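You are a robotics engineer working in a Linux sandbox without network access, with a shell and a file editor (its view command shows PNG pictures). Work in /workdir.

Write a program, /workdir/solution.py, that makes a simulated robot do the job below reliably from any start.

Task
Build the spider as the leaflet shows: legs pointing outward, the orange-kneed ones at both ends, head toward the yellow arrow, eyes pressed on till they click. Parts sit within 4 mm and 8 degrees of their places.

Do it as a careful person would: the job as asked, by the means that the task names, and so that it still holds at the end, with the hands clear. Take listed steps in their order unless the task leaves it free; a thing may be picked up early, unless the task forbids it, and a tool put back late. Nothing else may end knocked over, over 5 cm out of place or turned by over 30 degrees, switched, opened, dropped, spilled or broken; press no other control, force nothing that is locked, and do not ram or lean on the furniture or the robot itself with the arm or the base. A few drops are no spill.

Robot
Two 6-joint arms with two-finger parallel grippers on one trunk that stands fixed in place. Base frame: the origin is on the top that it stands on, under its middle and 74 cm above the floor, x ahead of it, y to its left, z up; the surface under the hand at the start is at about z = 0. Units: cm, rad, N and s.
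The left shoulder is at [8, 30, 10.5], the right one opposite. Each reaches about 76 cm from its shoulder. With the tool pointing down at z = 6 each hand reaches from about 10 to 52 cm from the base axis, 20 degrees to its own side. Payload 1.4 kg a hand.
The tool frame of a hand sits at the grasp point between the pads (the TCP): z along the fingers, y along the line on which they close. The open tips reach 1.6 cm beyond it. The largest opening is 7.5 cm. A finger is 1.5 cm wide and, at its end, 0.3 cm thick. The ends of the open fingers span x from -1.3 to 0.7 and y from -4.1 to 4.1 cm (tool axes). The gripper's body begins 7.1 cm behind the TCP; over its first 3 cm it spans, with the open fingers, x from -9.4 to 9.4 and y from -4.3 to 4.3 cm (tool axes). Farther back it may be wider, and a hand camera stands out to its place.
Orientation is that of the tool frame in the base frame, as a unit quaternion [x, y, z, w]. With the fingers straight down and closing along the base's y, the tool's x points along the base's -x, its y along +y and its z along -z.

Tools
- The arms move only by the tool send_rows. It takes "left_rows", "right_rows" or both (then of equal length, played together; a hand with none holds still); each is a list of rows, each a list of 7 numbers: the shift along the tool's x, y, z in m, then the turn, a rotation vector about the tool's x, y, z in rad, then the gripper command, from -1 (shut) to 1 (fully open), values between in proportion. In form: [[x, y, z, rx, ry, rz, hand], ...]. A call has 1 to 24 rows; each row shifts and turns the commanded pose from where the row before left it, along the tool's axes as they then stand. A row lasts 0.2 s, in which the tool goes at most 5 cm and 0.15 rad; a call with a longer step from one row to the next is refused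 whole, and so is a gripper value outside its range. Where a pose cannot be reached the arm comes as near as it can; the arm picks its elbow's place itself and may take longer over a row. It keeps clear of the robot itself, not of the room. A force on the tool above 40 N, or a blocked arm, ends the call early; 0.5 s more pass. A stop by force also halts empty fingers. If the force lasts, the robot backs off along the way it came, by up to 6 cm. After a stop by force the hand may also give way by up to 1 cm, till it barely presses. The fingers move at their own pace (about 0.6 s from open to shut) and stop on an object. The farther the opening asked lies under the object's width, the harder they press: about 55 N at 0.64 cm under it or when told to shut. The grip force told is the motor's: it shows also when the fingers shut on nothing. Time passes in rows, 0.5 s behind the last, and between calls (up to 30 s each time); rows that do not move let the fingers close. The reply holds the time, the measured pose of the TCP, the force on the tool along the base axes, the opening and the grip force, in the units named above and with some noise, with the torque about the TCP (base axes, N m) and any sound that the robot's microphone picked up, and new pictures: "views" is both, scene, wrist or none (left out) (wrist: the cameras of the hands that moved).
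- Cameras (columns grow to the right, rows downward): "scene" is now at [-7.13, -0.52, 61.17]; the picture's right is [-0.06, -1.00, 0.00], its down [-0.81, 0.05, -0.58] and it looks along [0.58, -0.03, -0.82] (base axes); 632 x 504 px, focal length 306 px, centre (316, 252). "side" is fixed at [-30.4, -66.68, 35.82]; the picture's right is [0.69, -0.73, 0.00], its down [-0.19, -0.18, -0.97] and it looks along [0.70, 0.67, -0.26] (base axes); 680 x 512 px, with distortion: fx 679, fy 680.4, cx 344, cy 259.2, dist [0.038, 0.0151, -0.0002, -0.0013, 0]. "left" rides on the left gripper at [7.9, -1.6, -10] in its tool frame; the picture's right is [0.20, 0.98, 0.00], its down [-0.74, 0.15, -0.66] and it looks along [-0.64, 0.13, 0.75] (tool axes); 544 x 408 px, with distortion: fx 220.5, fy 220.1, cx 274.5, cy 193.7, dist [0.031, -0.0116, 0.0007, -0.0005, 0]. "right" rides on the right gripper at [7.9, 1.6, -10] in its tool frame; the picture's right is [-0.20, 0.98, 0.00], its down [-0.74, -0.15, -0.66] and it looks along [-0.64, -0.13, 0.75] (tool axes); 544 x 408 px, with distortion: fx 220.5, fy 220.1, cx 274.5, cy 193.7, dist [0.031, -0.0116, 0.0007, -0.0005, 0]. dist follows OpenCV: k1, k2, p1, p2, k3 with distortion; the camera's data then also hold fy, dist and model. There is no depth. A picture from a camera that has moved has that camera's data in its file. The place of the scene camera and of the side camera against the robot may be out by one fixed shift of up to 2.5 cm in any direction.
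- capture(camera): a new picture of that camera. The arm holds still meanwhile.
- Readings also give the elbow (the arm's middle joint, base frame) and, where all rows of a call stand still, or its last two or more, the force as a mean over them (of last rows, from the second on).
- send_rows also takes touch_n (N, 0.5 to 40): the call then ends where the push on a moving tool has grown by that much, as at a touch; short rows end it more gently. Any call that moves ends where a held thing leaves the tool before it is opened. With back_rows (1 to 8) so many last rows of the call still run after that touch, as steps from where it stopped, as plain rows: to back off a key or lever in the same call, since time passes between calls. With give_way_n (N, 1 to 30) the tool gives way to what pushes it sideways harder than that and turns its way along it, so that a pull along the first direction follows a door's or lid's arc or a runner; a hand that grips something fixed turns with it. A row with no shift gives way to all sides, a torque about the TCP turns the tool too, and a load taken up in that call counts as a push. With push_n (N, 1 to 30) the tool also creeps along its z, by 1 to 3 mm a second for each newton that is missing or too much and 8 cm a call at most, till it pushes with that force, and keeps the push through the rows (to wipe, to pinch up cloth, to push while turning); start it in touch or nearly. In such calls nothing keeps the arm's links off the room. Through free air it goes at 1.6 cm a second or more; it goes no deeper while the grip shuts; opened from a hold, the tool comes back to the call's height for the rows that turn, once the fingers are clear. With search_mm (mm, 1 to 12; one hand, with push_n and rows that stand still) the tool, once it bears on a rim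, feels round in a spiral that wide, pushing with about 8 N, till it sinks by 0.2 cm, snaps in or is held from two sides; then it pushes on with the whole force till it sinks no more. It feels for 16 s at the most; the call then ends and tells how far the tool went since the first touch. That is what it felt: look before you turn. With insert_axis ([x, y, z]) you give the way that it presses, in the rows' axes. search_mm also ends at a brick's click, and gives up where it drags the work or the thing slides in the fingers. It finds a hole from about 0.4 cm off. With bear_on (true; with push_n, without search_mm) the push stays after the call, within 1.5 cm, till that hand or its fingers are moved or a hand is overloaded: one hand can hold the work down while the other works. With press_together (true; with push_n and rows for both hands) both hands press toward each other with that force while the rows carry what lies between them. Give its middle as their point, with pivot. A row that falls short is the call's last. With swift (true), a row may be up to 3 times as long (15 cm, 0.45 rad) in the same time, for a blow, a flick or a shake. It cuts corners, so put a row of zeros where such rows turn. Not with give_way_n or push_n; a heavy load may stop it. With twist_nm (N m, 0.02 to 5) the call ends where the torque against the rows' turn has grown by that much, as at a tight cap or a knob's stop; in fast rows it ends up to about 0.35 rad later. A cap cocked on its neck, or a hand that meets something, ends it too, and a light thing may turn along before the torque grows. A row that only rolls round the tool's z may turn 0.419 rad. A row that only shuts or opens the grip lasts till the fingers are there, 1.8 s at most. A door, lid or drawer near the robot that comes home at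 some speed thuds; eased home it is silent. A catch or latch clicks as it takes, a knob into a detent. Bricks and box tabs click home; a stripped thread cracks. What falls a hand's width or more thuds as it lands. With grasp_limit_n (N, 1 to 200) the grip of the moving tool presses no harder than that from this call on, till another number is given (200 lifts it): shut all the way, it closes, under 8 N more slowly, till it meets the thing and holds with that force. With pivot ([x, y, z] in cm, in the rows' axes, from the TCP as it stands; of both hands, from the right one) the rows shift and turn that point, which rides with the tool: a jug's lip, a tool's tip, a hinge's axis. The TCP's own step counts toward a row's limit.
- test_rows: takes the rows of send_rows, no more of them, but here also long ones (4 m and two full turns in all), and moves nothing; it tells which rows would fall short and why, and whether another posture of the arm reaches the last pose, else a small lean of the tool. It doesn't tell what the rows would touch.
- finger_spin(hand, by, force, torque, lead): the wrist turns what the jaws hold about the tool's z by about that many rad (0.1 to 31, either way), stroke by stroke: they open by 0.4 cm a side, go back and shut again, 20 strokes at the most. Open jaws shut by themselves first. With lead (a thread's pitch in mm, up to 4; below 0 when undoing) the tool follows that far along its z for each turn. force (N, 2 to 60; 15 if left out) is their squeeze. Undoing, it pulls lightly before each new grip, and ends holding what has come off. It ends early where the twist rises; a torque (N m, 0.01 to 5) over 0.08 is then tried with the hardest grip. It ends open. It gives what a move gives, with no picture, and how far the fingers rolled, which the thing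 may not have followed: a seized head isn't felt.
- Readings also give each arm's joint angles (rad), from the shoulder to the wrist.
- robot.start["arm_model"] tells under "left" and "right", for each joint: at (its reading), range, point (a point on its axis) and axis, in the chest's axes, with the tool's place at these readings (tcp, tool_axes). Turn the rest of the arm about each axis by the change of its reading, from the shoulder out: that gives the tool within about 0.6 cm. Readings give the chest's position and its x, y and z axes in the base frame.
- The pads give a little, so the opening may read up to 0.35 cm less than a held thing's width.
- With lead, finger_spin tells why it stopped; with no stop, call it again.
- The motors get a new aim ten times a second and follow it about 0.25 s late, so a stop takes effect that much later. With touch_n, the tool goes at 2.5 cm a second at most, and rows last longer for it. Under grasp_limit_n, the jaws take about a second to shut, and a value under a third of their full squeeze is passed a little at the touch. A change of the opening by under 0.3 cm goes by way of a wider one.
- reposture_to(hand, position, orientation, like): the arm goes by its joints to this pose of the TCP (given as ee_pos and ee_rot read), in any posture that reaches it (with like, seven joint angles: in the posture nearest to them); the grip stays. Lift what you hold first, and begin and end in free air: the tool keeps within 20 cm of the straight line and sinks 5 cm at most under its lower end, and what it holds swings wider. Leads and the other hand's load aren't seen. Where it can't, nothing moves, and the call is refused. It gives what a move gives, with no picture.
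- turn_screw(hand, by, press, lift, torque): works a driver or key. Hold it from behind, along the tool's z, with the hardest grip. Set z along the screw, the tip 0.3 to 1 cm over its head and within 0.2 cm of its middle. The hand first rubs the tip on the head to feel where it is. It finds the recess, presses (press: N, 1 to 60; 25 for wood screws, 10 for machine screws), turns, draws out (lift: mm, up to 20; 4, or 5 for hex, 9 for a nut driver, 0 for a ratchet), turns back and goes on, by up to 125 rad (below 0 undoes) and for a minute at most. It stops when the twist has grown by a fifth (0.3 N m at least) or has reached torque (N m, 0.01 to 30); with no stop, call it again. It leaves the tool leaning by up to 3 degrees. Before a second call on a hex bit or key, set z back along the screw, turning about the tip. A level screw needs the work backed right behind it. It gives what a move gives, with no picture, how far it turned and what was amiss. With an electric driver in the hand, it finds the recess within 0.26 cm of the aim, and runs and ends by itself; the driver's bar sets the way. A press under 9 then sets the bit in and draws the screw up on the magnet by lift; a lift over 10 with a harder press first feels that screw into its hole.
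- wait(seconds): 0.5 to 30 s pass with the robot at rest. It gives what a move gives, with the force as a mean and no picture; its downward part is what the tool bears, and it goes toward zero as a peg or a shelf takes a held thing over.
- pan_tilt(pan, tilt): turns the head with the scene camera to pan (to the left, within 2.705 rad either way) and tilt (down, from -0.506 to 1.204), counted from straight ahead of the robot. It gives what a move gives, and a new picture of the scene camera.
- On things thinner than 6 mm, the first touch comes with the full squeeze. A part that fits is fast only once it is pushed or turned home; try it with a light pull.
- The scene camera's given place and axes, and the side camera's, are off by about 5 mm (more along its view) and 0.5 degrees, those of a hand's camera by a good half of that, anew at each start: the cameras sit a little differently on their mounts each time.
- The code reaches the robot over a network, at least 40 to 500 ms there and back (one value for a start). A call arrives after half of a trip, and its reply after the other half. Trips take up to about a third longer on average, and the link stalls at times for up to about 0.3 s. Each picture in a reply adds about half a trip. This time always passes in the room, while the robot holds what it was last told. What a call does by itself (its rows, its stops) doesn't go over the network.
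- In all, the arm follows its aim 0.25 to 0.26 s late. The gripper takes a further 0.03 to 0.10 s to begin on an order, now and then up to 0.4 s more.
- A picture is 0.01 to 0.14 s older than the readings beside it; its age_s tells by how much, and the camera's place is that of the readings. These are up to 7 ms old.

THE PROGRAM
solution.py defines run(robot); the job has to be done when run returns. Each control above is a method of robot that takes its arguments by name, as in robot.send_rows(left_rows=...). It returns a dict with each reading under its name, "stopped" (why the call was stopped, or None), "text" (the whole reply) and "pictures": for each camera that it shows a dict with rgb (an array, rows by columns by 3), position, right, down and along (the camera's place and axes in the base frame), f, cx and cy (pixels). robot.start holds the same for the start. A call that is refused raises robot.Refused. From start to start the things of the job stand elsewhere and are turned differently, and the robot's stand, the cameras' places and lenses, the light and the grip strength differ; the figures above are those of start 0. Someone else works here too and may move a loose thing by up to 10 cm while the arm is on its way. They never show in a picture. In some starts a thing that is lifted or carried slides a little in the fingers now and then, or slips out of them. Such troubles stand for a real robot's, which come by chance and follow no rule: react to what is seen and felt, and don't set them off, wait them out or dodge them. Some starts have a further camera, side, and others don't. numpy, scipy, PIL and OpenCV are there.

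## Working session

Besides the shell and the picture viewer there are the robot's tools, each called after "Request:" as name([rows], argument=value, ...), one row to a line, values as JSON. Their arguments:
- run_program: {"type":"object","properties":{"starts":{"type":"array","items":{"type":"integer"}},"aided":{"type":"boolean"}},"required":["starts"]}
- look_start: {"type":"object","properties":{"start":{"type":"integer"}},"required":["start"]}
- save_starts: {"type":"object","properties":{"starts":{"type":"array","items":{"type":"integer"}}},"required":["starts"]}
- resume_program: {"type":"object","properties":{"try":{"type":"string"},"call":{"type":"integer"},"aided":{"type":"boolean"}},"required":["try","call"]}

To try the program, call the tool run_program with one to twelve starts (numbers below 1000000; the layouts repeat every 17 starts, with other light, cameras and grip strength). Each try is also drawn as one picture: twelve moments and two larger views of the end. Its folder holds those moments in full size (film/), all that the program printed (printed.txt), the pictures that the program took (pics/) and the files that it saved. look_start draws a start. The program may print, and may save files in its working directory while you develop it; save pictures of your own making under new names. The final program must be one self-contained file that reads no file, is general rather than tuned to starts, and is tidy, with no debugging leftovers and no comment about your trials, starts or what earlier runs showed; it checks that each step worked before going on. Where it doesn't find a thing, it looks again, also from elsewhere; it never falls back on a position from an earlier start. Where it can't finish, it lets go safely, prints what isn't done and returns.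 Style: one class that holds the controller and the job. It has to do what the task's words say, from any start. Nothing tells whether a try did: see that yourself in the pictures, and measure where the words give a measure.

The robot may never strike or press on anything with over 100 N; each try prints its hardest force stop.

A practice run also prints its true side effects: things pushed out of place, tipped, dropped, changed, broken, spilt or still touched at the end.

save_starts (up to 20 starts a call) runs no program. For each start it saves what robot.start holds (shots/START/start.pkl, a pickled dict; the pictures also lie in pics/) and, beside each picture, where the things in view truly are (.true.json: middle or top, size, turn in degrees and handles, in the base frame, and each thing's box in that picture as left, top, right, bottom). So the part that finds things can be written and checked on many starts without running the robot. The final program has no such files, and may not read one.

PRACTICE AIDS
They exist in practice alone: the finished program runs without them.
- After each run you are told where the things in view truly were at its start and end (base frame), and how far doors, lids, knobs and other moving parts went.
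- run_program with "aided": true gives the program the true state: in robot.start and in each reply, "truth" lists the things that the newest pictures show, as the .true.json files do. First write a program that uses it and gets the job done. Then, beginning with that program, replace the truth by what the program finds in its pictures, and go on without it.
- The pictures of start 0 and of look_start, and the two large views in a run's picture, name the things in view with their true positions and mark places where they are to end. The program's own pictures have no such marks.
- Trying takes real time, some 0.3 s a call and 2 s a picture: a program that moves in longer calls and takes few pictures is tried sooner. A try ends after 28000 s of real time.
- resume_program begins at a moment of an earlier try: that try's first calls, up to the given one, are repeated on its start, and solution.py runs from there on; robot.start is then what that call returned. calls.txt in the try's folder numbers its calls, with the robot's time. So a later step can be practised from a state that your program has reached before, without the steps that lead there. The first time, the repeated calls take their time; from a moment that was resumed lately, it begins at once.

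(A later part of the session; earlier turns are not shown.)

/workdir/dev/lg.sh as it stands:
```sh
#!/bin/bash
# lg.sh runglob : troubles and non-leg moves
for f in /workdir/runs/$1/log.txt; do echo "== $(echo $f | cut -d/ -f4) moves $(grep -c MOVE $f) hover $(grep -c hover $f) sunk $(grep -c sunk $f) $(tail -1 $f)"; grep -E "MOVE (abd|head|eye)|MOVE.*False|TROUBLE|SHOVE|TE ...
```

Request:
run_program(starts=[71,58,83,63,77,65,61])

```text
start 71: the program ran to its end; ended at 2161 s after 798 calls; force stops 0; side effects: none; picture: runs/035_start71/film.png
truly, at the start (base frame, cm): web board middle [33.8, -0.5, 2.6], turned -93.0 degrees; long spider leg middle [42.9, -31.4, 6.1], turned -6.0 degrees; long spider leg middle [43.4, -27.2, 6.1], turned -6.0 degrees; short spider leg middle [41.2, -35.4, 5.5], turned -6.0 degrees; short spider leg middle [42.5, -22.9, 5.5], turned -6.0 degrees; short spider leg middle [37.7, 22.1, 5.5], turned 2.0 degrees; short spider leg middle [37.3, 30.5, 5.5], turned 2.0 degrees; long spider leg middle [38.9, 26.3, 6.1], turned 2.0 degrees; long spider leg middle [38.5, 34.7, 6.1], turned 2.0 degrees; spider abdomen middle [29.1, -31.2, 4.8], turned 16.0 degrees; spider head middle [12.4, 33.4, 2.0], turned -121.0 degrees; spider eye middle [23.8, 22.0, 2.2], turned -115.0 degrees; spider eye middle [27.1, 16.2, 0.8], turned 114.0 degrees; parts stand middle [36.6, -28.6, 2.4], turned -96.0 degrees; parts stand middle [32.2, 28.1, 2.4], turned -88.0 degrees; yellow plug middle [34.9, -46.0, 0.7], turned 176.0 degrees
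truly, at the end (base frame, cm): web board middle [33.8, -0.5, 2.6], turned -93.0 degrees; long spider leg middle [26.0, 5.7, 6.5], turned 139.0 degrees; long spider leg middle [42.2, 4.9, 6.5], turned 36.0 degrees; short spider leg middle [31.6, 6.7, 5.9], turned 104.0 degrees; short spider leg middle [36.7, 6.5, 5.9], turned 70.0 degrees; short spider leg middle [36.1, -7.7, 5.9], turned -75.0 degrees; short spider leg middle [31.0, -7.5, 5.9], turned -109.0 degrees; long spider leg middle [25.4, -5.8, 6.5], turned -144.0 degrees; long spider leg middle [41.8, -6.5, 6.5], turned -40.0 degrees; spider abdomen middle [44.0, -0.9, 5.4], turned -92.0 degrees; spider head middle [26.2, -0.1, 4.5], turned -93.0 degrees; spider eye middle [26.9, -1.3, 7.3], turned 135.0 degrees; spider eye middle [27.0, 1.0, 7.3], turned 64.0 degrees; parts stand middle [32.2, 28.1, 2.4], turned -88.0 degrees; parts stand middle [36.6, -28.6, 2.4], turned -96.0 degrees; yellow plug middle [34.9, -46.0, 0.7], turned 176.0 degrees
truly, parts that move: brown prop box lid flap turns from 90 (shut) to 0 (open) degrees: 0 at the start, 0 to 0 on the way, 0 at the end; brown prop box lid turns from 90 (shut) to 0 (open) degrees: 0 at the start, 0 to 0 on the way, 0 at the end; brown prop box left lid wing turns from 90 (shut) to 0 (open) degrees: 0 at the start, 0 to 0 on the way, 0 at the end; brown prop box right lid wing turns from 90 (shut) to 0 (open) degrees: 0 at the start, 0 to 0 on the way, 0 at the end
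the head had to be pushed out of a corner
the head is no longer where it was
The spider is built.

start 58: the program ran to its end; ended at 1692 s after 750 calls; force stops 0; side effects: none; picture: runs/035_start58/film.png
truly, at the start (base frame, cm): web board middle [38.2, -1.2, 2.6], turned -89.0 degrees; long spider leg middle [46.0, -30.8, 6.1], turned 8.0 degrees; long spider leg middle [45.4, -26.6, 6.1], turned 8.0 degrees; short spider leg middle [45.2, -35.1, 5.5], turned 8.0 degrees; short spider leg middle [43.5, -22.6, 5.5], turned 8.0 degrees; short spider leg middle [42.5, 21.9, 5.5], turned 0.0 degrees; short spider leg middle [42.5, 30.3, 5.5], turned 0.0 degrees; long spider leg middle [43.8, 26.1, 6.1], turned 0.0 degrees; long spider leg middle [43.8, 34.5, 6.1], turned 0.0 degrees; spider abdomen middle [26.0, -35.7, 4.8], turned -94.0 degrees; spider head middle [26.2, 43.1, 2.1], turned -96.0 degrees; spider eye middle [28.3, 17.1, 1.0], turned -54.0 degrees; spider eye middle [41.8, 17.5, 1.0], turned -169.0 degrees; parts stand middle [37.3, 28.2, 2.4], turned -90.0 degrees; parts stand middle [39.2, -29.6, 2.4], turned -82.0 degrees; yellow plug middle [34.9, -46.0, 0.7], turned 176.0 degrees
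truly, at the end (base frame, cm): web board middle [38.2, -1.2, 2.6], turned -89.0 degrees; long spider leg middle [29.9, 4.4, 6.5], turned 143.0 degrees; long spider leg middle [46.2, 4.8, 6.5], turned 40.0 degrees; short spider leg middle [35.5, 5.9, 5.9], turned 108.0 degrees; short spider leg middle [40.6, 6.0, 5.9], turned 74.0 degrees; short spider leg middle [40.9, -8.2, 5.9], turned -71.0 degrees; short spider leg middle [35.8, -8.4, 5.9], turned -105.0 degrees; long spider leg middle [30.2, -7.2, 6.5], turned -139.0 degrees; long spider leg middle [46.5, -6.7, 6.5], turned -37.0 degrees; spider abdomen middle [48.4, -1.0, 5.4], turned -88.0 degrees; spider head middle [30.5, -1.4, 4.5], turned -89.0 degrees; spider eye middle [31.2, -0.2, 7.3], turned -8.0 degrees; spider eye middle [31.3, -2.5, 7.3], turned -167.0 degrees; parts stand middle [37.3, 28.2, 2.4], turned -90.0 degrees; parts stand middle [39.2, -29.6, 2.4], turned -82.0 degrees; yellow plug middle [34.9, -46.0, 0.7], turned 176.0 degrees
truly, parts that move: brown prop box lid flap turns from 90 (shut) to 0 (open) degrees: 0 at the start, 0 to 0 on the way, 0 at the end
The spider is built.

start 83: the program ran to its end; ended at 1729 s after 771 calls; force stops 0; side effects: none; picture: runs/035_start83/film.png
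truly, at the start (base frame, cm): web board middle [39.4, -1.4, 2.6], turned -91.0 degrees; long spider leg middle [43.0, -32.2, 6.1], turned -1.0 degrees; long spider leg middle [43.1, -28.4, 6.1], turned -3.0 degrees; short spider leg middle [41.5, -36.4, 5.5], turned -1.0 degrees; short spider leg middle [41.8, -23.9, 5.5], turned -1.0 degrees; short spider leg middle [42.9, 22.1, 5.5], turned 0.0 degrees; short spider leg middle [42.9, 30.5, 5.5], turned 0.0 degrees; long spider leg middle [44.2, 26.3, 6.1], turned 0.0 degrees; long spider leg middle [44.2, 34.7, 6.1], turned 0.0 degrees; spider abdomen middle [29.7, -33.8, 4.8], turned 7.0 degrees; spider head middle [30.9, 32.4, 3.8], turned 48.0 degrees; spider eye middle [23.7, 17.8, 1.0], turned 8.0 degrees; spider eye middle [27.7, 18.3, 0.8], turned -167.0 degrees; parts stand middle [37.7, 28.3, 2.4], turned -90.0 degrees; parts stand middle [36.5, -30.0, 2.4], turned -91.0 degrees; yellow plug middle [34.9, -46.0, 0.7], turned 176.0 degrees
truly, at the end (base frame, cm): web board middle [39.4, -1.4, 2.6], turned -91.0 degrees; long spider leg middle [47.6, 4.3, 6.5], turned 38.0 degrees; long spider leg middle [31.1, 4.2, 6.5], turned 143.0 degrees; short spider leg middle [42.1, 5.7, 5.9], turned 72.0 degrees; short spider leg middle [37.0, 5.7, 5.9], turned 106.0 degrees; short spider leg middle [36.8, -8.4, 5.9], turned -107.0 degrees; short spider leg middle [41.9, -8.5, 5.9], turned -73.0 degrees; long spider leg middle [47.4, -7.2, 6.5], turned -39.0 degrees; long spider leg middle [31.1, -7.0, 6.5], turned -143.0 degrees; spider abdomen middle [49.5, -1.5, 5.4], turned -92.0 degrees; spider head middle [31.8, -1.3, 4.5], turned -91.0 degrees; spider eye middle [32.5, -2.5, 7.3], turned -94.0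 degrees; spider eye middle [32.5, -0.2, 7.3], turned -140.0 degrees; parts stand middle [37.7, 28.4, 2.4], turned -90.0 degrees; parts stand middle [36.5, -30.0, 2.4], turned -91.0 degrees; yellow plug middle [34.9, -46.0, 0.7], turned 176.0 degrees
truly, parts that move: brown prop box lid flap turns from 90 (shut) to 0 (open) degrees: 0 at the start, 0 to 0 on the way, 0 at the end
the abdomen is no longer where it was
The spider is built.

start 63: the program ran to its end; ended at 1783 s after 850 calls; force stops 0; side effects: none; picture: runs/035_start63/film.png
truly, at the start (base frame, cm): web board middle [36.7, 1.9, 2.6], turned -87.0 degrees; long spider leg middle [44.8, -31.7, 6.1], turned -3.0 degrees; long spider leg middle [45.0, -27.5, 6.1], turned -3.0 degrees; short spider leg middle [43.2, -35.8, 5.5], turned -3.0 degrees; short spider leg middle [43.9, -23.3, 5.5], turned -3.0 degrees; short spider leg middle [43.4, 21.6, 5.5], turned -1.0 degrees; short spider leg middle [43.5, 30.0, 5.5], turned -1.0 degrees; long spider leg middle [44.8, 25.8, 6.1], turned -1.0 degrees; long spider leg middle [44.9, 34.2, 6.1], turned -1.0 degrees; spider abdomen middle [17.7, -31.6, 3.6], turned 142.0 degrees; spider head middle [21.9, 28.7, 3.8], turned -79.0 degrees; spider eye middle [29.0, 21.1, 2.2], turned 163.0 degrees; spider eye middle [34.9, 26.5, 2.2], turned -7.0 degrees; parts stand middle [38.2, 28.0, 2.4], turned -91.0 degrees; parts stand middle [38.3, -29.2, 2.4], turned -93.0 degrees; yellow plug middle [34.9, -46.0, 0.7], turned 176.0 degrees
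truly, at the end (base frame, cm): web board middle [36.7, 1.9, 2.6], turned -87.0 degrees; long spider leg middle [28.3, 7.3, 6.5], turned 144.0 degrees; long spider leg middle [44.6, 7.9, 6.5], turned 40.0 degrees; short spider leg middle [33.9, 8.9, 5.9], turned 109.0 degrees; short spider leg middle [38.9, 9.1, 5.9], turned 76.0 degrees; short spider leg middle [39.6, -5.0, 5.9], turned -70.0 degrees; short spider leg middle [34.5, -5.3, 5.9], turned -104.0 degrees; long spider leg middle [28.8, -4.2, 6.5], turned -138.0 degrees; long spider leg middle [45.2, -3.3, 6.5], turned -34.0 degrees; spider abdomen middle [46.9, 2.4, 5.4], turned -88.0 degrees; spider head middle [29.1, 1.6, 4.5], turned -87.0 degrees; spider eye middle [29.9, 0.4, 7.3], turned 47.0 degrees; spider eye middle [29.8, 2.7, 7.3], turned -98.0 degrees; parts stand middle [38.3, -29.2, 2.4], turned -93.0 degrees; parts stand middle [38.2, 28.0, 2.4], turned -91.0 degrees; yellow plug middle [34.9, -46.0, 0.7], turned 176.0 degrees
truly, parts that move: brown prop box lid flap turns from 90 (shut) to 0 (open) degrees: 0 at the start, 0 to 0 on the way, 0 at the end; brown prop box left lid wing turns from 90 (shut) to 0 (open) degrees: 0 at the start, 0 to 0 on the way, 0 at the end
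the abdomen doesn't find its socket
The spider is built.

start 77: the program ran to its end; ended at 2002 s after 828 calls; force stops 0; side effects: none; picture: runs/035_start77/film.png
truly, at the start (base frame, cm): web board middle [39.3, 39.4, 2.6], turned -90.0 degrees; long spider leg middle [35.8, 8.9, 6.1], turned 11.0 degrees; long spider leg middle [35.0, 13.0, 6.1], turned 11.0 degrees; short spider leg middle [35.3, 4.5, 5.5], turned 11.0 degrees; short spider leg middle [32.8, 16.9, 5.5], turned 11.0 degrees; short spider leg middle [40.5, 61.9, 5.5], turned -4.0 degrees; short spider leg middle [41.0, 70.3, 5.5], turned -4.0 degrees; long spider leg middle [42.1, 66.0, 6.1], turned -4.0 degrees; long spider leg middle [42.6, 74.4, 6.1], turned -4.0 degrees; spider abdomen middle [14.0, -3.3, 3.6], turned -66.0 degrees; spider head middle [9.0, 70.0, 2.1], turned 112.0 degrees; spider eye middle [19.5, 59.7, 1.0], turned -35.0 degrees; spider eye middle [31.3, 59.2, 1.0], turned 52.0 degrees; blue plug middle [39.1, -26.2, 0.7], turned 180.0 degrees; red plug middle [30.7, -23.2, 0.7], turned 180.0 degrees; black plug middle [22.3, -25.2, 0.7], turned 180.0 degrees
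truly, at the end (base frame, cm): web board middle [39.3, 39.4, 2.6], turned -90.0 degrees; long spider leg middle [47.6, 45.1, 6.5], turned 37.0 degrees; long spider leg middle [47.5, 33.7, 6.5], turned -37.0 degrees; short spider leg middle [36.8, 32.3, 5.9], turned -106.0 degrees; short spider leg middle [41.8, 46.5, 5.9], turned 73.0 degrees; short spider leg middle [42.0, 32.3, 5.9], turned -72.0 degrees; short spider leg middle [36.7, 46.5, 5.9], turned 107.0 degrees; long spider leg middle [31.0, 33.9, 6.5], turned -144.0 degrees; long spider leg middle [31.1, 45.1, 6.5], turned 142.0 degrees; spider abdomen middle [49.5, 39.4, 5.4], turned -90.0 degrees; spider head middle [31.7, 39.5, 4.5], turned -91.0 degrees; spider eye middle [32.4, 38.3, 7.3], turned 13.0 degrees; spider eye middle [32.4, 40.6, 7.3], turned 95.0 degrees; red plug middle [30.7, -23.2, 0.7], turned 180.0 degrees; black plug middle [22.3, -25.2, 0.7], turned 180.0 degrees; blue plug middle [39.1, -26.2, 0.7], turned 180.0 degrees
The spider is built.

start 65: the program ran to its end; ended at 1887 s after 828 calls; force stops 0; side effects: none; picture: runs/035_start65/film.png
truly, at the start (base frame, cm): web board middle [34.9, 0.4, 2.6], turned 80.0 degrees; long spider leg middle [38.5, -31.8, 6.1], turned 2.0 degrees; long spider leg middle [38.3, -27.6, 6.1], turned 2.0 degrees; short spider leg middle [37.3, -36.1, 5.5], turned 2.0 degrees; short spider leg middle [36.8, -23.5, 5.5], turned 2.0 degrees; short spider leg middle [44.9, 22.5, 5.5], turned 1.0 degrees; short spider leg middle [44.8, 30.9, 5.5], turned 1.0 degrees; long spider leg middle [46.2, 26.8, 6.1], turned 1.0 degrees; long spider leg middle [46.1, 35.2, 6.1], turned 1.0 degrees; spider abdomen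 middle [26.2, -36.0, 4.8], turned 173.0 degrees; spider head middle [14.1, 27.6, 2.1], turned 127.0 degrees; spider eye middle [20.2, 27.5, 1.0], turned -127.0 degrees; spider eye middle [27.5, 25.7, 2.2], turned -86.0 degrees; parts stand middle [39.6, 28.8, 2.4], turned -89.0 degrees; parts stand middle [31.8, -29.9, 2.4], turned -88.0 degrees; yellow plug middle [34.9, -46.0, 0.7], turned 176.0 degrees
truly, at the end (base frame, cm): web board middle [34.9, 0.4, 2.6], turned 80.0 degrees; long spider leg middle [43.9, 4.6, 6.5], turned 28.0 degrees; long spider leg middle [27.8, 7.4, 6.5], turned 132.0 degrees; short spider leg middle [38.7, 6.9, 5.9], turned 63.0 degrees; short spider leg middle [33.6, 7.8, 5.9], turned 97.0 degrees; short spider leg middle [31.2, -6.2, 5.9], turned -116.0 degrees; short spider leg middle [36.3, -7.1, 5.9], turned -83.0 degrees; long spider leg middle [42.0, -6.6, 6.5], turned -47.0 degrees; long spider leg middle [25.9, -3.9, 6.5], turned -151.0 degrees; spider abdomen middle [24.9, 2.1, 5.4], turned 80.0 degrees; spider head middle [42.4, -0.9, 4.5], turned 81.0 degrees; spider eye middle [41.5, -1.9, 7.3], turned 69.0 degrees; spider eye middle [41.9, 0.3, 7.3], turned -5.0 degrees; parts stand middle [31.8, -29.9, 2.4], turned -88.0 degrees; parts stand middle [39.6, 28.8, 2.4], turned -89.0 degrees; yellow plug middle [34.9, -46.0, 0.7], turned 176.0 degrees
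truly, parts that move: brown prop box lid flap turns from 90 (shut) to 0 (open) degrees: 0 at the start, 0 to 0 on the way, 0 at the end; brown prop box left lid wing turns from 90 (shut) to 0 (open) degrees: 0 at the start, 0 to 0 on the way, 0 at the end; brown prop box lid turns from 90 (shut) to 0 (open) degrees: 0 at the start, 0 to 0 on the way, 0 at the end
the eye doesn't find its socket
The spider is built.

start 61: the program ran to its end; ended at 2041 s after 766 calls; force stops 0; side effects: none; picture: runs/035_start61/film.png
truly, at the start (base frame, cm): web board middle [37.6, 0.0, 2.6], turned -90.0 degrees; long spider leg middle [34.9, -30.2, 6.1], turned -1.0 degrees; long spider leg middle [34.9, -26.0, 6.1], turned -1.0 degrees; short spider leg middle [33.5, -34.4, 5.5], turned -1.0 degrees; short spider leg middle [33.6, -21.8, 5.5], turned -1.0 degrees; short spider leg middle [42.8, 23.0, 5.5], turned 0.0 degrees; short spider leg middle [42.8, 31.4, 5.5], turned 0.0 degrees; long spider leg middle [44.2, 27.2, 6.1], turned 0.0 degrees; long spider leg middle [44.1, 35.6, 6.1], turned 0.0 degrees; spider abdomen middle [17.8, -22.9, 4.8], turned 56.0 degrees; spider head middle [23.2, 45.0, 2.1], turned 125.0 degrees; spider eye middle [22.2, 19.6, 1.0], turned -42.0 degrees; spider eye middle [34.5, 28.9, 2.2], turned -99.0 degrees; parts stand middle [37.6, 29.2, 2.4], turned -90.0 degrees; parts stand middle [28.3, -28.0, 2.4], turned -91.0 degrees; yellow plug middle [34.9, -46.0, 0.7], turned 176.0 degrees
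truly, at the end (base frame, cm): web board middle [30.8, 2.5, 2.6], turned -91.0 degrees; long spider leg middle [39.0, 8.3, 6.5], turned 39.0 degrees; long spider leg middle [22.8, 8.4, 6.5], turned 141.0 degrees; short spider leg middle [33.4, 9.6, 5.9], turned 73.0 degrees; short spider leg middle [28.4, 9.7, 5.9], turned 106.0 degrees; short spider leg middle [28.3, -4.6, 5.9], turned -106.0 degrees; short spider leg middle [33.3, -4.6, 5.9], turned -74.0 degrees; long spider leg middle [22.6, -3.1, 6.5], turned -142.0 degrees; long spider leg middle [38.9, -3.3, 6.5], turned -39.0 degrees; spider abdomen middle [41.0, 2.4, 5.4], turned -90.0 degrees; spider head middle [23.2, 2.6, 4.5], turned -92.0 degrees; spider eye middle [24.0, 3.8, 7.3], turned -44.0 degrees; spider eye middle [23.9, 1.5, 7.3], turned -170.0 degrees; parts stand middle [37.6, 29.2, 2.4], turned -90.0 degrees; parts stand middle [28.3, -28.0, 2.4], turned -91.0 degrees; yellow plug middle [34.9, -46.0, 0.7], turned 176.0 degrees
truly, parts that move: brown prop box lid flap turns from 90 (shut) to 0 (open) degrees: 0 at the start, 0 to 0 on the way, 0 at the end; brown prop box left lid wing turns from 90 (shut) to 0 (open) degrees: 0 at the start, 0 to 0 on the way, 0 at the end; brown prop box lid turns from 90 (shut) to 0 (open) degrees: 0 at the start, 0 to 0 on the way, 0 at the end
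the board has been moved
The spider is built.
```

```bash
cd /workdir/dev; ./lg.sh '035*' 110
```

```text
== 035_start58 moves 16 hover 38 sunk 32 1692 cpu 281.040223289
301 abdomen right 3.9 w5.7 [25.8 -35.9 3.1] tilt 0 > [48.6 -1.2 3.4] tool 21>21 True
935 head left 60.4 w4.7 [26.4 43.2 3.3] tilt 150 > [15.6 -3.1 3.1] tool 19>44 False
1042 head right 37.4 w4.8 [15.3 -3.2 3.1] tilt 151 > [17.6 -16.4 1.7] tool 39>27 False
1145 head left 29.8 w4.8 [17.6 -16.2 1.6] tilt 83 > [17.9 15.2 1.2] tool 15>6 False
1228 head left 14.3 w4.8 [17.8 15.0 1.3 ] tilt 62 > [31.7 -1.5 3.6] tool 17>45 True
1362 eye left 4.9 w1.6 [42.4 17.3 -0.0] tilt 0 > [31.8 -2.7 6.3] tool 22>23 True
1450 TEXT heard: snap
1477 eye left 41.0 w1.6 [28.9 16.8 1.9 ] tilt 164 > [15.1 13.1 1.0] tool 37>28 False
1571 eye right 33.2 w1.6 [14.9 13.0 1. ] tilt 99 > [31.7 -0.4 6.3] tool 41>59 True
1667 TEXT heard: snap
== 035_start61 moves 19 hover 25 sunk 27 2040 cpu 326.61220468
324 abdomen left 19.5 w5.7 [17.8 -22.9 3.0] tilt 0 > [15.4 0.2 1.6 ] tool 52>52 False
345 TROUBLE the board has been moved
362 abdomen left 29.6 w5.7 [17.8 -22.9 3.0] tilt 0 > [26.1 59.8 1.6 ] tool 52>52 False
466 abdomen left 17.5 w5.7 [26.0 59.7 2.0] tilt 0 > [26.8 28.2 2.8 ] tool 15>15 False
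553 abdomen left 4.2 w5.7 [26.6 28.2 2.9] tilt 0 > [39.9 3.1 3.4] tool 15>15 True
1307 head left 82.8 w4.8 [21.9 45.7 3.4] tilt 150 > [29.3 53.5 3.1] tool 8>8 False
1415 head left 67.1 w4.8 [29.3 53.4 3.5] tilt 150 > [37.9 45.0 3.1] tool 45>15 False
1519 head left 46.4 w4.8 [37.9 45.0 3.3] tilt 151 > [23.1 51.7 1.7] tool 38>27 False
1625 head left 29.6 w4.8 [23.1 51.4 1.9] tilt 84 > [38.5 46.9 1.2] tool 31>9 False
1735 head left 17.6 w4.8 [38.5 46.8 1.4] tilt 63 > [23.0 3.0 3.6] tool 41>23 True
1878 eye left 5.2 w1.6 [33.4 29.7 1.3 ] tilt 0 > [23.1 1.8 6.2] tool 30>30 True
1935 TEXT heard: snap
1958 eye left 5.5 w1.6 [21.0 20.0 0. ] tilt 0 > [23.0 4.1 6.3] tool 15>15 True
2019 TEXT heard: snap
== 035_start63 moves 15 hover 59 sunk 46 1783 cpu 175.793781082
330 abdomen right 79.0 w5.7 [16. -32.3 5.7] tilt 179 > [28.3 -5.6 7.3] tool 28>27 False
424 abdomen left 50.4 w5.7 [28.4 -5.6 7.2] tilt 180 > [35.0 48.9 4.3] tool 46>47 False
517 abdomen left 28.8 w5.4 [33.8 49.3 3.9] tilt 108 > [32.5 49.2 1.3] tool 25>31 False
604 abdomen left 18.5 w5.7 [32.7 49.4 2.1] tilt 74 > [45.5 2. 3.4] tool 34>52 True
766 TROUBLE the abdomen doesn't find its socket
1516 head left 19.0 w3.8 [21.6 28.7 3.1] tilt 0 > [28.6 1.3 3.6] tool 22>22 True
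1632 eye left 2.1 w1.6 [28.0 21.0 1.1] tilt 0 > [28.7 0.1 6.3] tool 30>30 True
1686 TEXT heard: snap
1707 eye left 17.4 w1.6 [34.0 26.3 1.2] tilt 0 > [28.6 2.4 6.3] tool 23>23 True
1756 TEXT heard: snap
== 035_start65 moves 17 hover 46 sunk 37 1887 cpu 343.804492396
324 abdomen right 4.3 w5.7 [25.7 -35.9 3.1] tilt 0 > [24.8 1.9 3.4] tool 7>7 True
1024 head left 112.7 w4.7 [13.9 27.9 3.2] tilt 151 > [29.3 53.1 3.1] tool 17>16 False
1120 head left 82.5 w4.8 [29.4 53.3 3.5] tilt 151 > [27.4 44.6 3.1] tool 44>15 False
1212 head left 67.0 w4.8 [27.4 44.6 3.4] tilt 151 > [29.2 44.1 1.7] tool 31>35 False
1310 head left 50.9 w4.8 [29.1 44.1 1.9] tilt 83 > [28.5 41.8 1.2] tool 8>14 False
1415 head left 41.1 w4.7 [28.6 41.9 1.5] tilt 62 > [26.1 45.8 1.6 ] tool 36>30 False
1490 head left 18.0 w3.8 [26.3 45.6 2.2] tilt 0 > [41.5 -0.9 3.6] tool 23>23 True
1621 eye left 11.9 w1.6 [27.2 25.8 1.2] tilt 0 > [41.6 0.1 6.3] tool 37>38 True
1677 TEXT heard: snap
1695 eye left 11.4 w1.6 [19.8 27.7 0.1] tilt 0 > [41.3 -2.0 6.2] tool 30>30 True
1844 TROUBLE the eye doesn't find its socket
1871 TEXT heard: snap
== 035_start71 moves 17 hover 29 sunk 29 2161 cpu 347.715190512
430 abdomen right 21.5 w5.7 [30.3 -31.8 2.9] tilt 0 > [45.0 -1.0 3.4] tool 15>15 True
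1142 SHOVE left [12.6 28.4 3.4] [15.7 38.3 3.4]
1197 TROUBLE the head had to be pushed out of a corner
1261 head left 59.1 w1.1 [14.1 39.2 2.3] tilt 81 > [8.3 61.4 2.2] tool 19>6 False
1372 head left 33.2 w3.8 [8.6 61.4 2.5] tilt 81 > [12.9 -9.6 1.6 ] tool 37>45 False
1467 head right 28.7 w4.8 [12.3 -9.2 1.8] tilt 19 > [14.2 -5.5 1.6 ] tool 18>38 False
1557 TROUBLE the head is no longer where it was
1633 head left 38.7 w3.8 [12.9 -4.1 1.8] tilt 18 > [30.4 51.9 1.6] tool 41>39 False
1724 head left 16.7 w3.8 [30.5 51.9 2.0] tilt 19 > [28.1 -0.2 3.6] tool 29>22 True
1853 eye left 2.4 w1.6 [25.0 22.0 1.1] tilt 0 > [28.1 -1.3 6.3 ] tool 30>30 True
1917 TEXT heard: snap
1940 eye left 61.9 w1.6 [27.5 15.8 1.0] tilt 100 > [19.6 48.8 1.0] tool 15>16 False
2044 eye left 25.5 w1.6 [19.4 48.6 1.3] tilt 100 > [28.2 0.9 6.3] tool 32>67 True
2134 TEXT heard: snap
== 035_start77 moves 16 hover 49 sunk 40 2002 cpu 195.033282299
339 abdomen left 14.3 w5.7 [13.1 -3.1 1.8] tilt 0 > [48.1 40.2 3.4] tool 7>8 True
1040 long leg left 22.2 w1.2 [34.5 75.8 4.8] tilt 0 > [26.8 16.3 4.8 ] tool 46>46 False
1293 head left 61.8 w4.7 [7.6 70.7 3.4] tilt 151 > [12.6 50.2 3.1] tool 36>24 False
1399 head left 38.8 w4.8 [12.9 50.3 3.1] tilt 151 > [9.1 60.3 1.7] tool 39>27 False
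1492 head left 22.3 w4.8 [9.6 60.2 1.8] tilt 83 > [31.2 40.1 3.6] tool 24>60 True
1641 eye left 5.6 w1.6 [17.8 60.2 0.2] tilt 0 > [31.1 39.0 6.3 ] tool 7>8 True
1701 TEXT heard: snap
1724 eye left 24.8 w1.6 [29.8 60.0 -0.0] tilt 0 > [34.9 14.6 1.2] tool 15>15 False
1802 eye left 4.3 w1.6 [35.4 13.8 1.2 ] tilt 0 > [31.2 41.3 6.3 ] tool 30>31 True
1978 TEXT heard: snap
== 035_start83 moves 15 hover 43 sunk 36 1729 cpu 187.541633559
351 abdomen right 15.1 w5.7 [28.7 -34.4 2.9] tilt 0 > [16.6 3.8 1.6 ] tool 15>15 False
369 TROUBLE the abdomen is no longer where it was
438 abdomen right 22.9 w5.7 [29.0 -24.8 3.1] tilt 73 > [29.5 6.3 3.2 ] tool 30>49 False
530 abdomen left 2.9 w5.7 [29.8 6.3 3.2] tilt 0 > [48.1 -1.4 3.4] tool 30>30 True
1238 head left 13.0 w3.8 [28.9 33.2 3.0] tilt 0 > [31.2 -1.3 3.6] tool 22>22 True
1363 eye left 3.0 w1.6 [22.2 17.9 0.0] tilt 0 > [31.2 -2.4 6.3 ] tool 30>29 True
1473 TEXT heard: snap
1495 eye left 38.9 w1.6 [26.2 19.4 1.0] tilt 102 > [24. 25.8 2.2] tool 3>5 False
1595 eye left 32.0 w1.6 [24.5 25.8 2.3] tilt 101 > [31.2 -0.1 6.3] tool 37>67 True
1704 TEXT heard: snap
```

```bash
cd /workdir && cat src/build.sh && wc -l src/*.py && ls runs | tail -15
```

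```text
#!/bin/bash
# build.sh tail.py : dev build; build.sh : final build
cd /workdir/src
if [ -n "$1" ]; then cat a_head.py b_shapes.py b2_models.py [c-h]_*.py $1 > ../solution.py
else cat a_head.py b_shapes.py b2_models.py [c-h]_*.py z_run.py | grep -v '#DEV' > ../solution.py; fi
python -m py_compile ../solution.py
   109 src/a_head.py
   114 src/b2_models.py
   107 src/b_shapes.py
    37 src/c_class.py
   319 src/d_vision.py
   380 src/e_motion.py
   250 src/f_parts.py
   107 src/g_plan.py
   296 src/h_job.py
    56 src/x_collect.py
    53 src/x_dev.py
    29 src/x_map.py
    17 src/x_res0.py
    14 src/x_survey.py
    75 src/x_t.py
     4 src/z_run.py
  1967 total
028_start50
029_start32
030_start32
031_start32
031_start37
032_start32
033_start32
034_start32
035_start58
035_start61
035_start63
035_start65
035_start71
035_start77
035_start83
```

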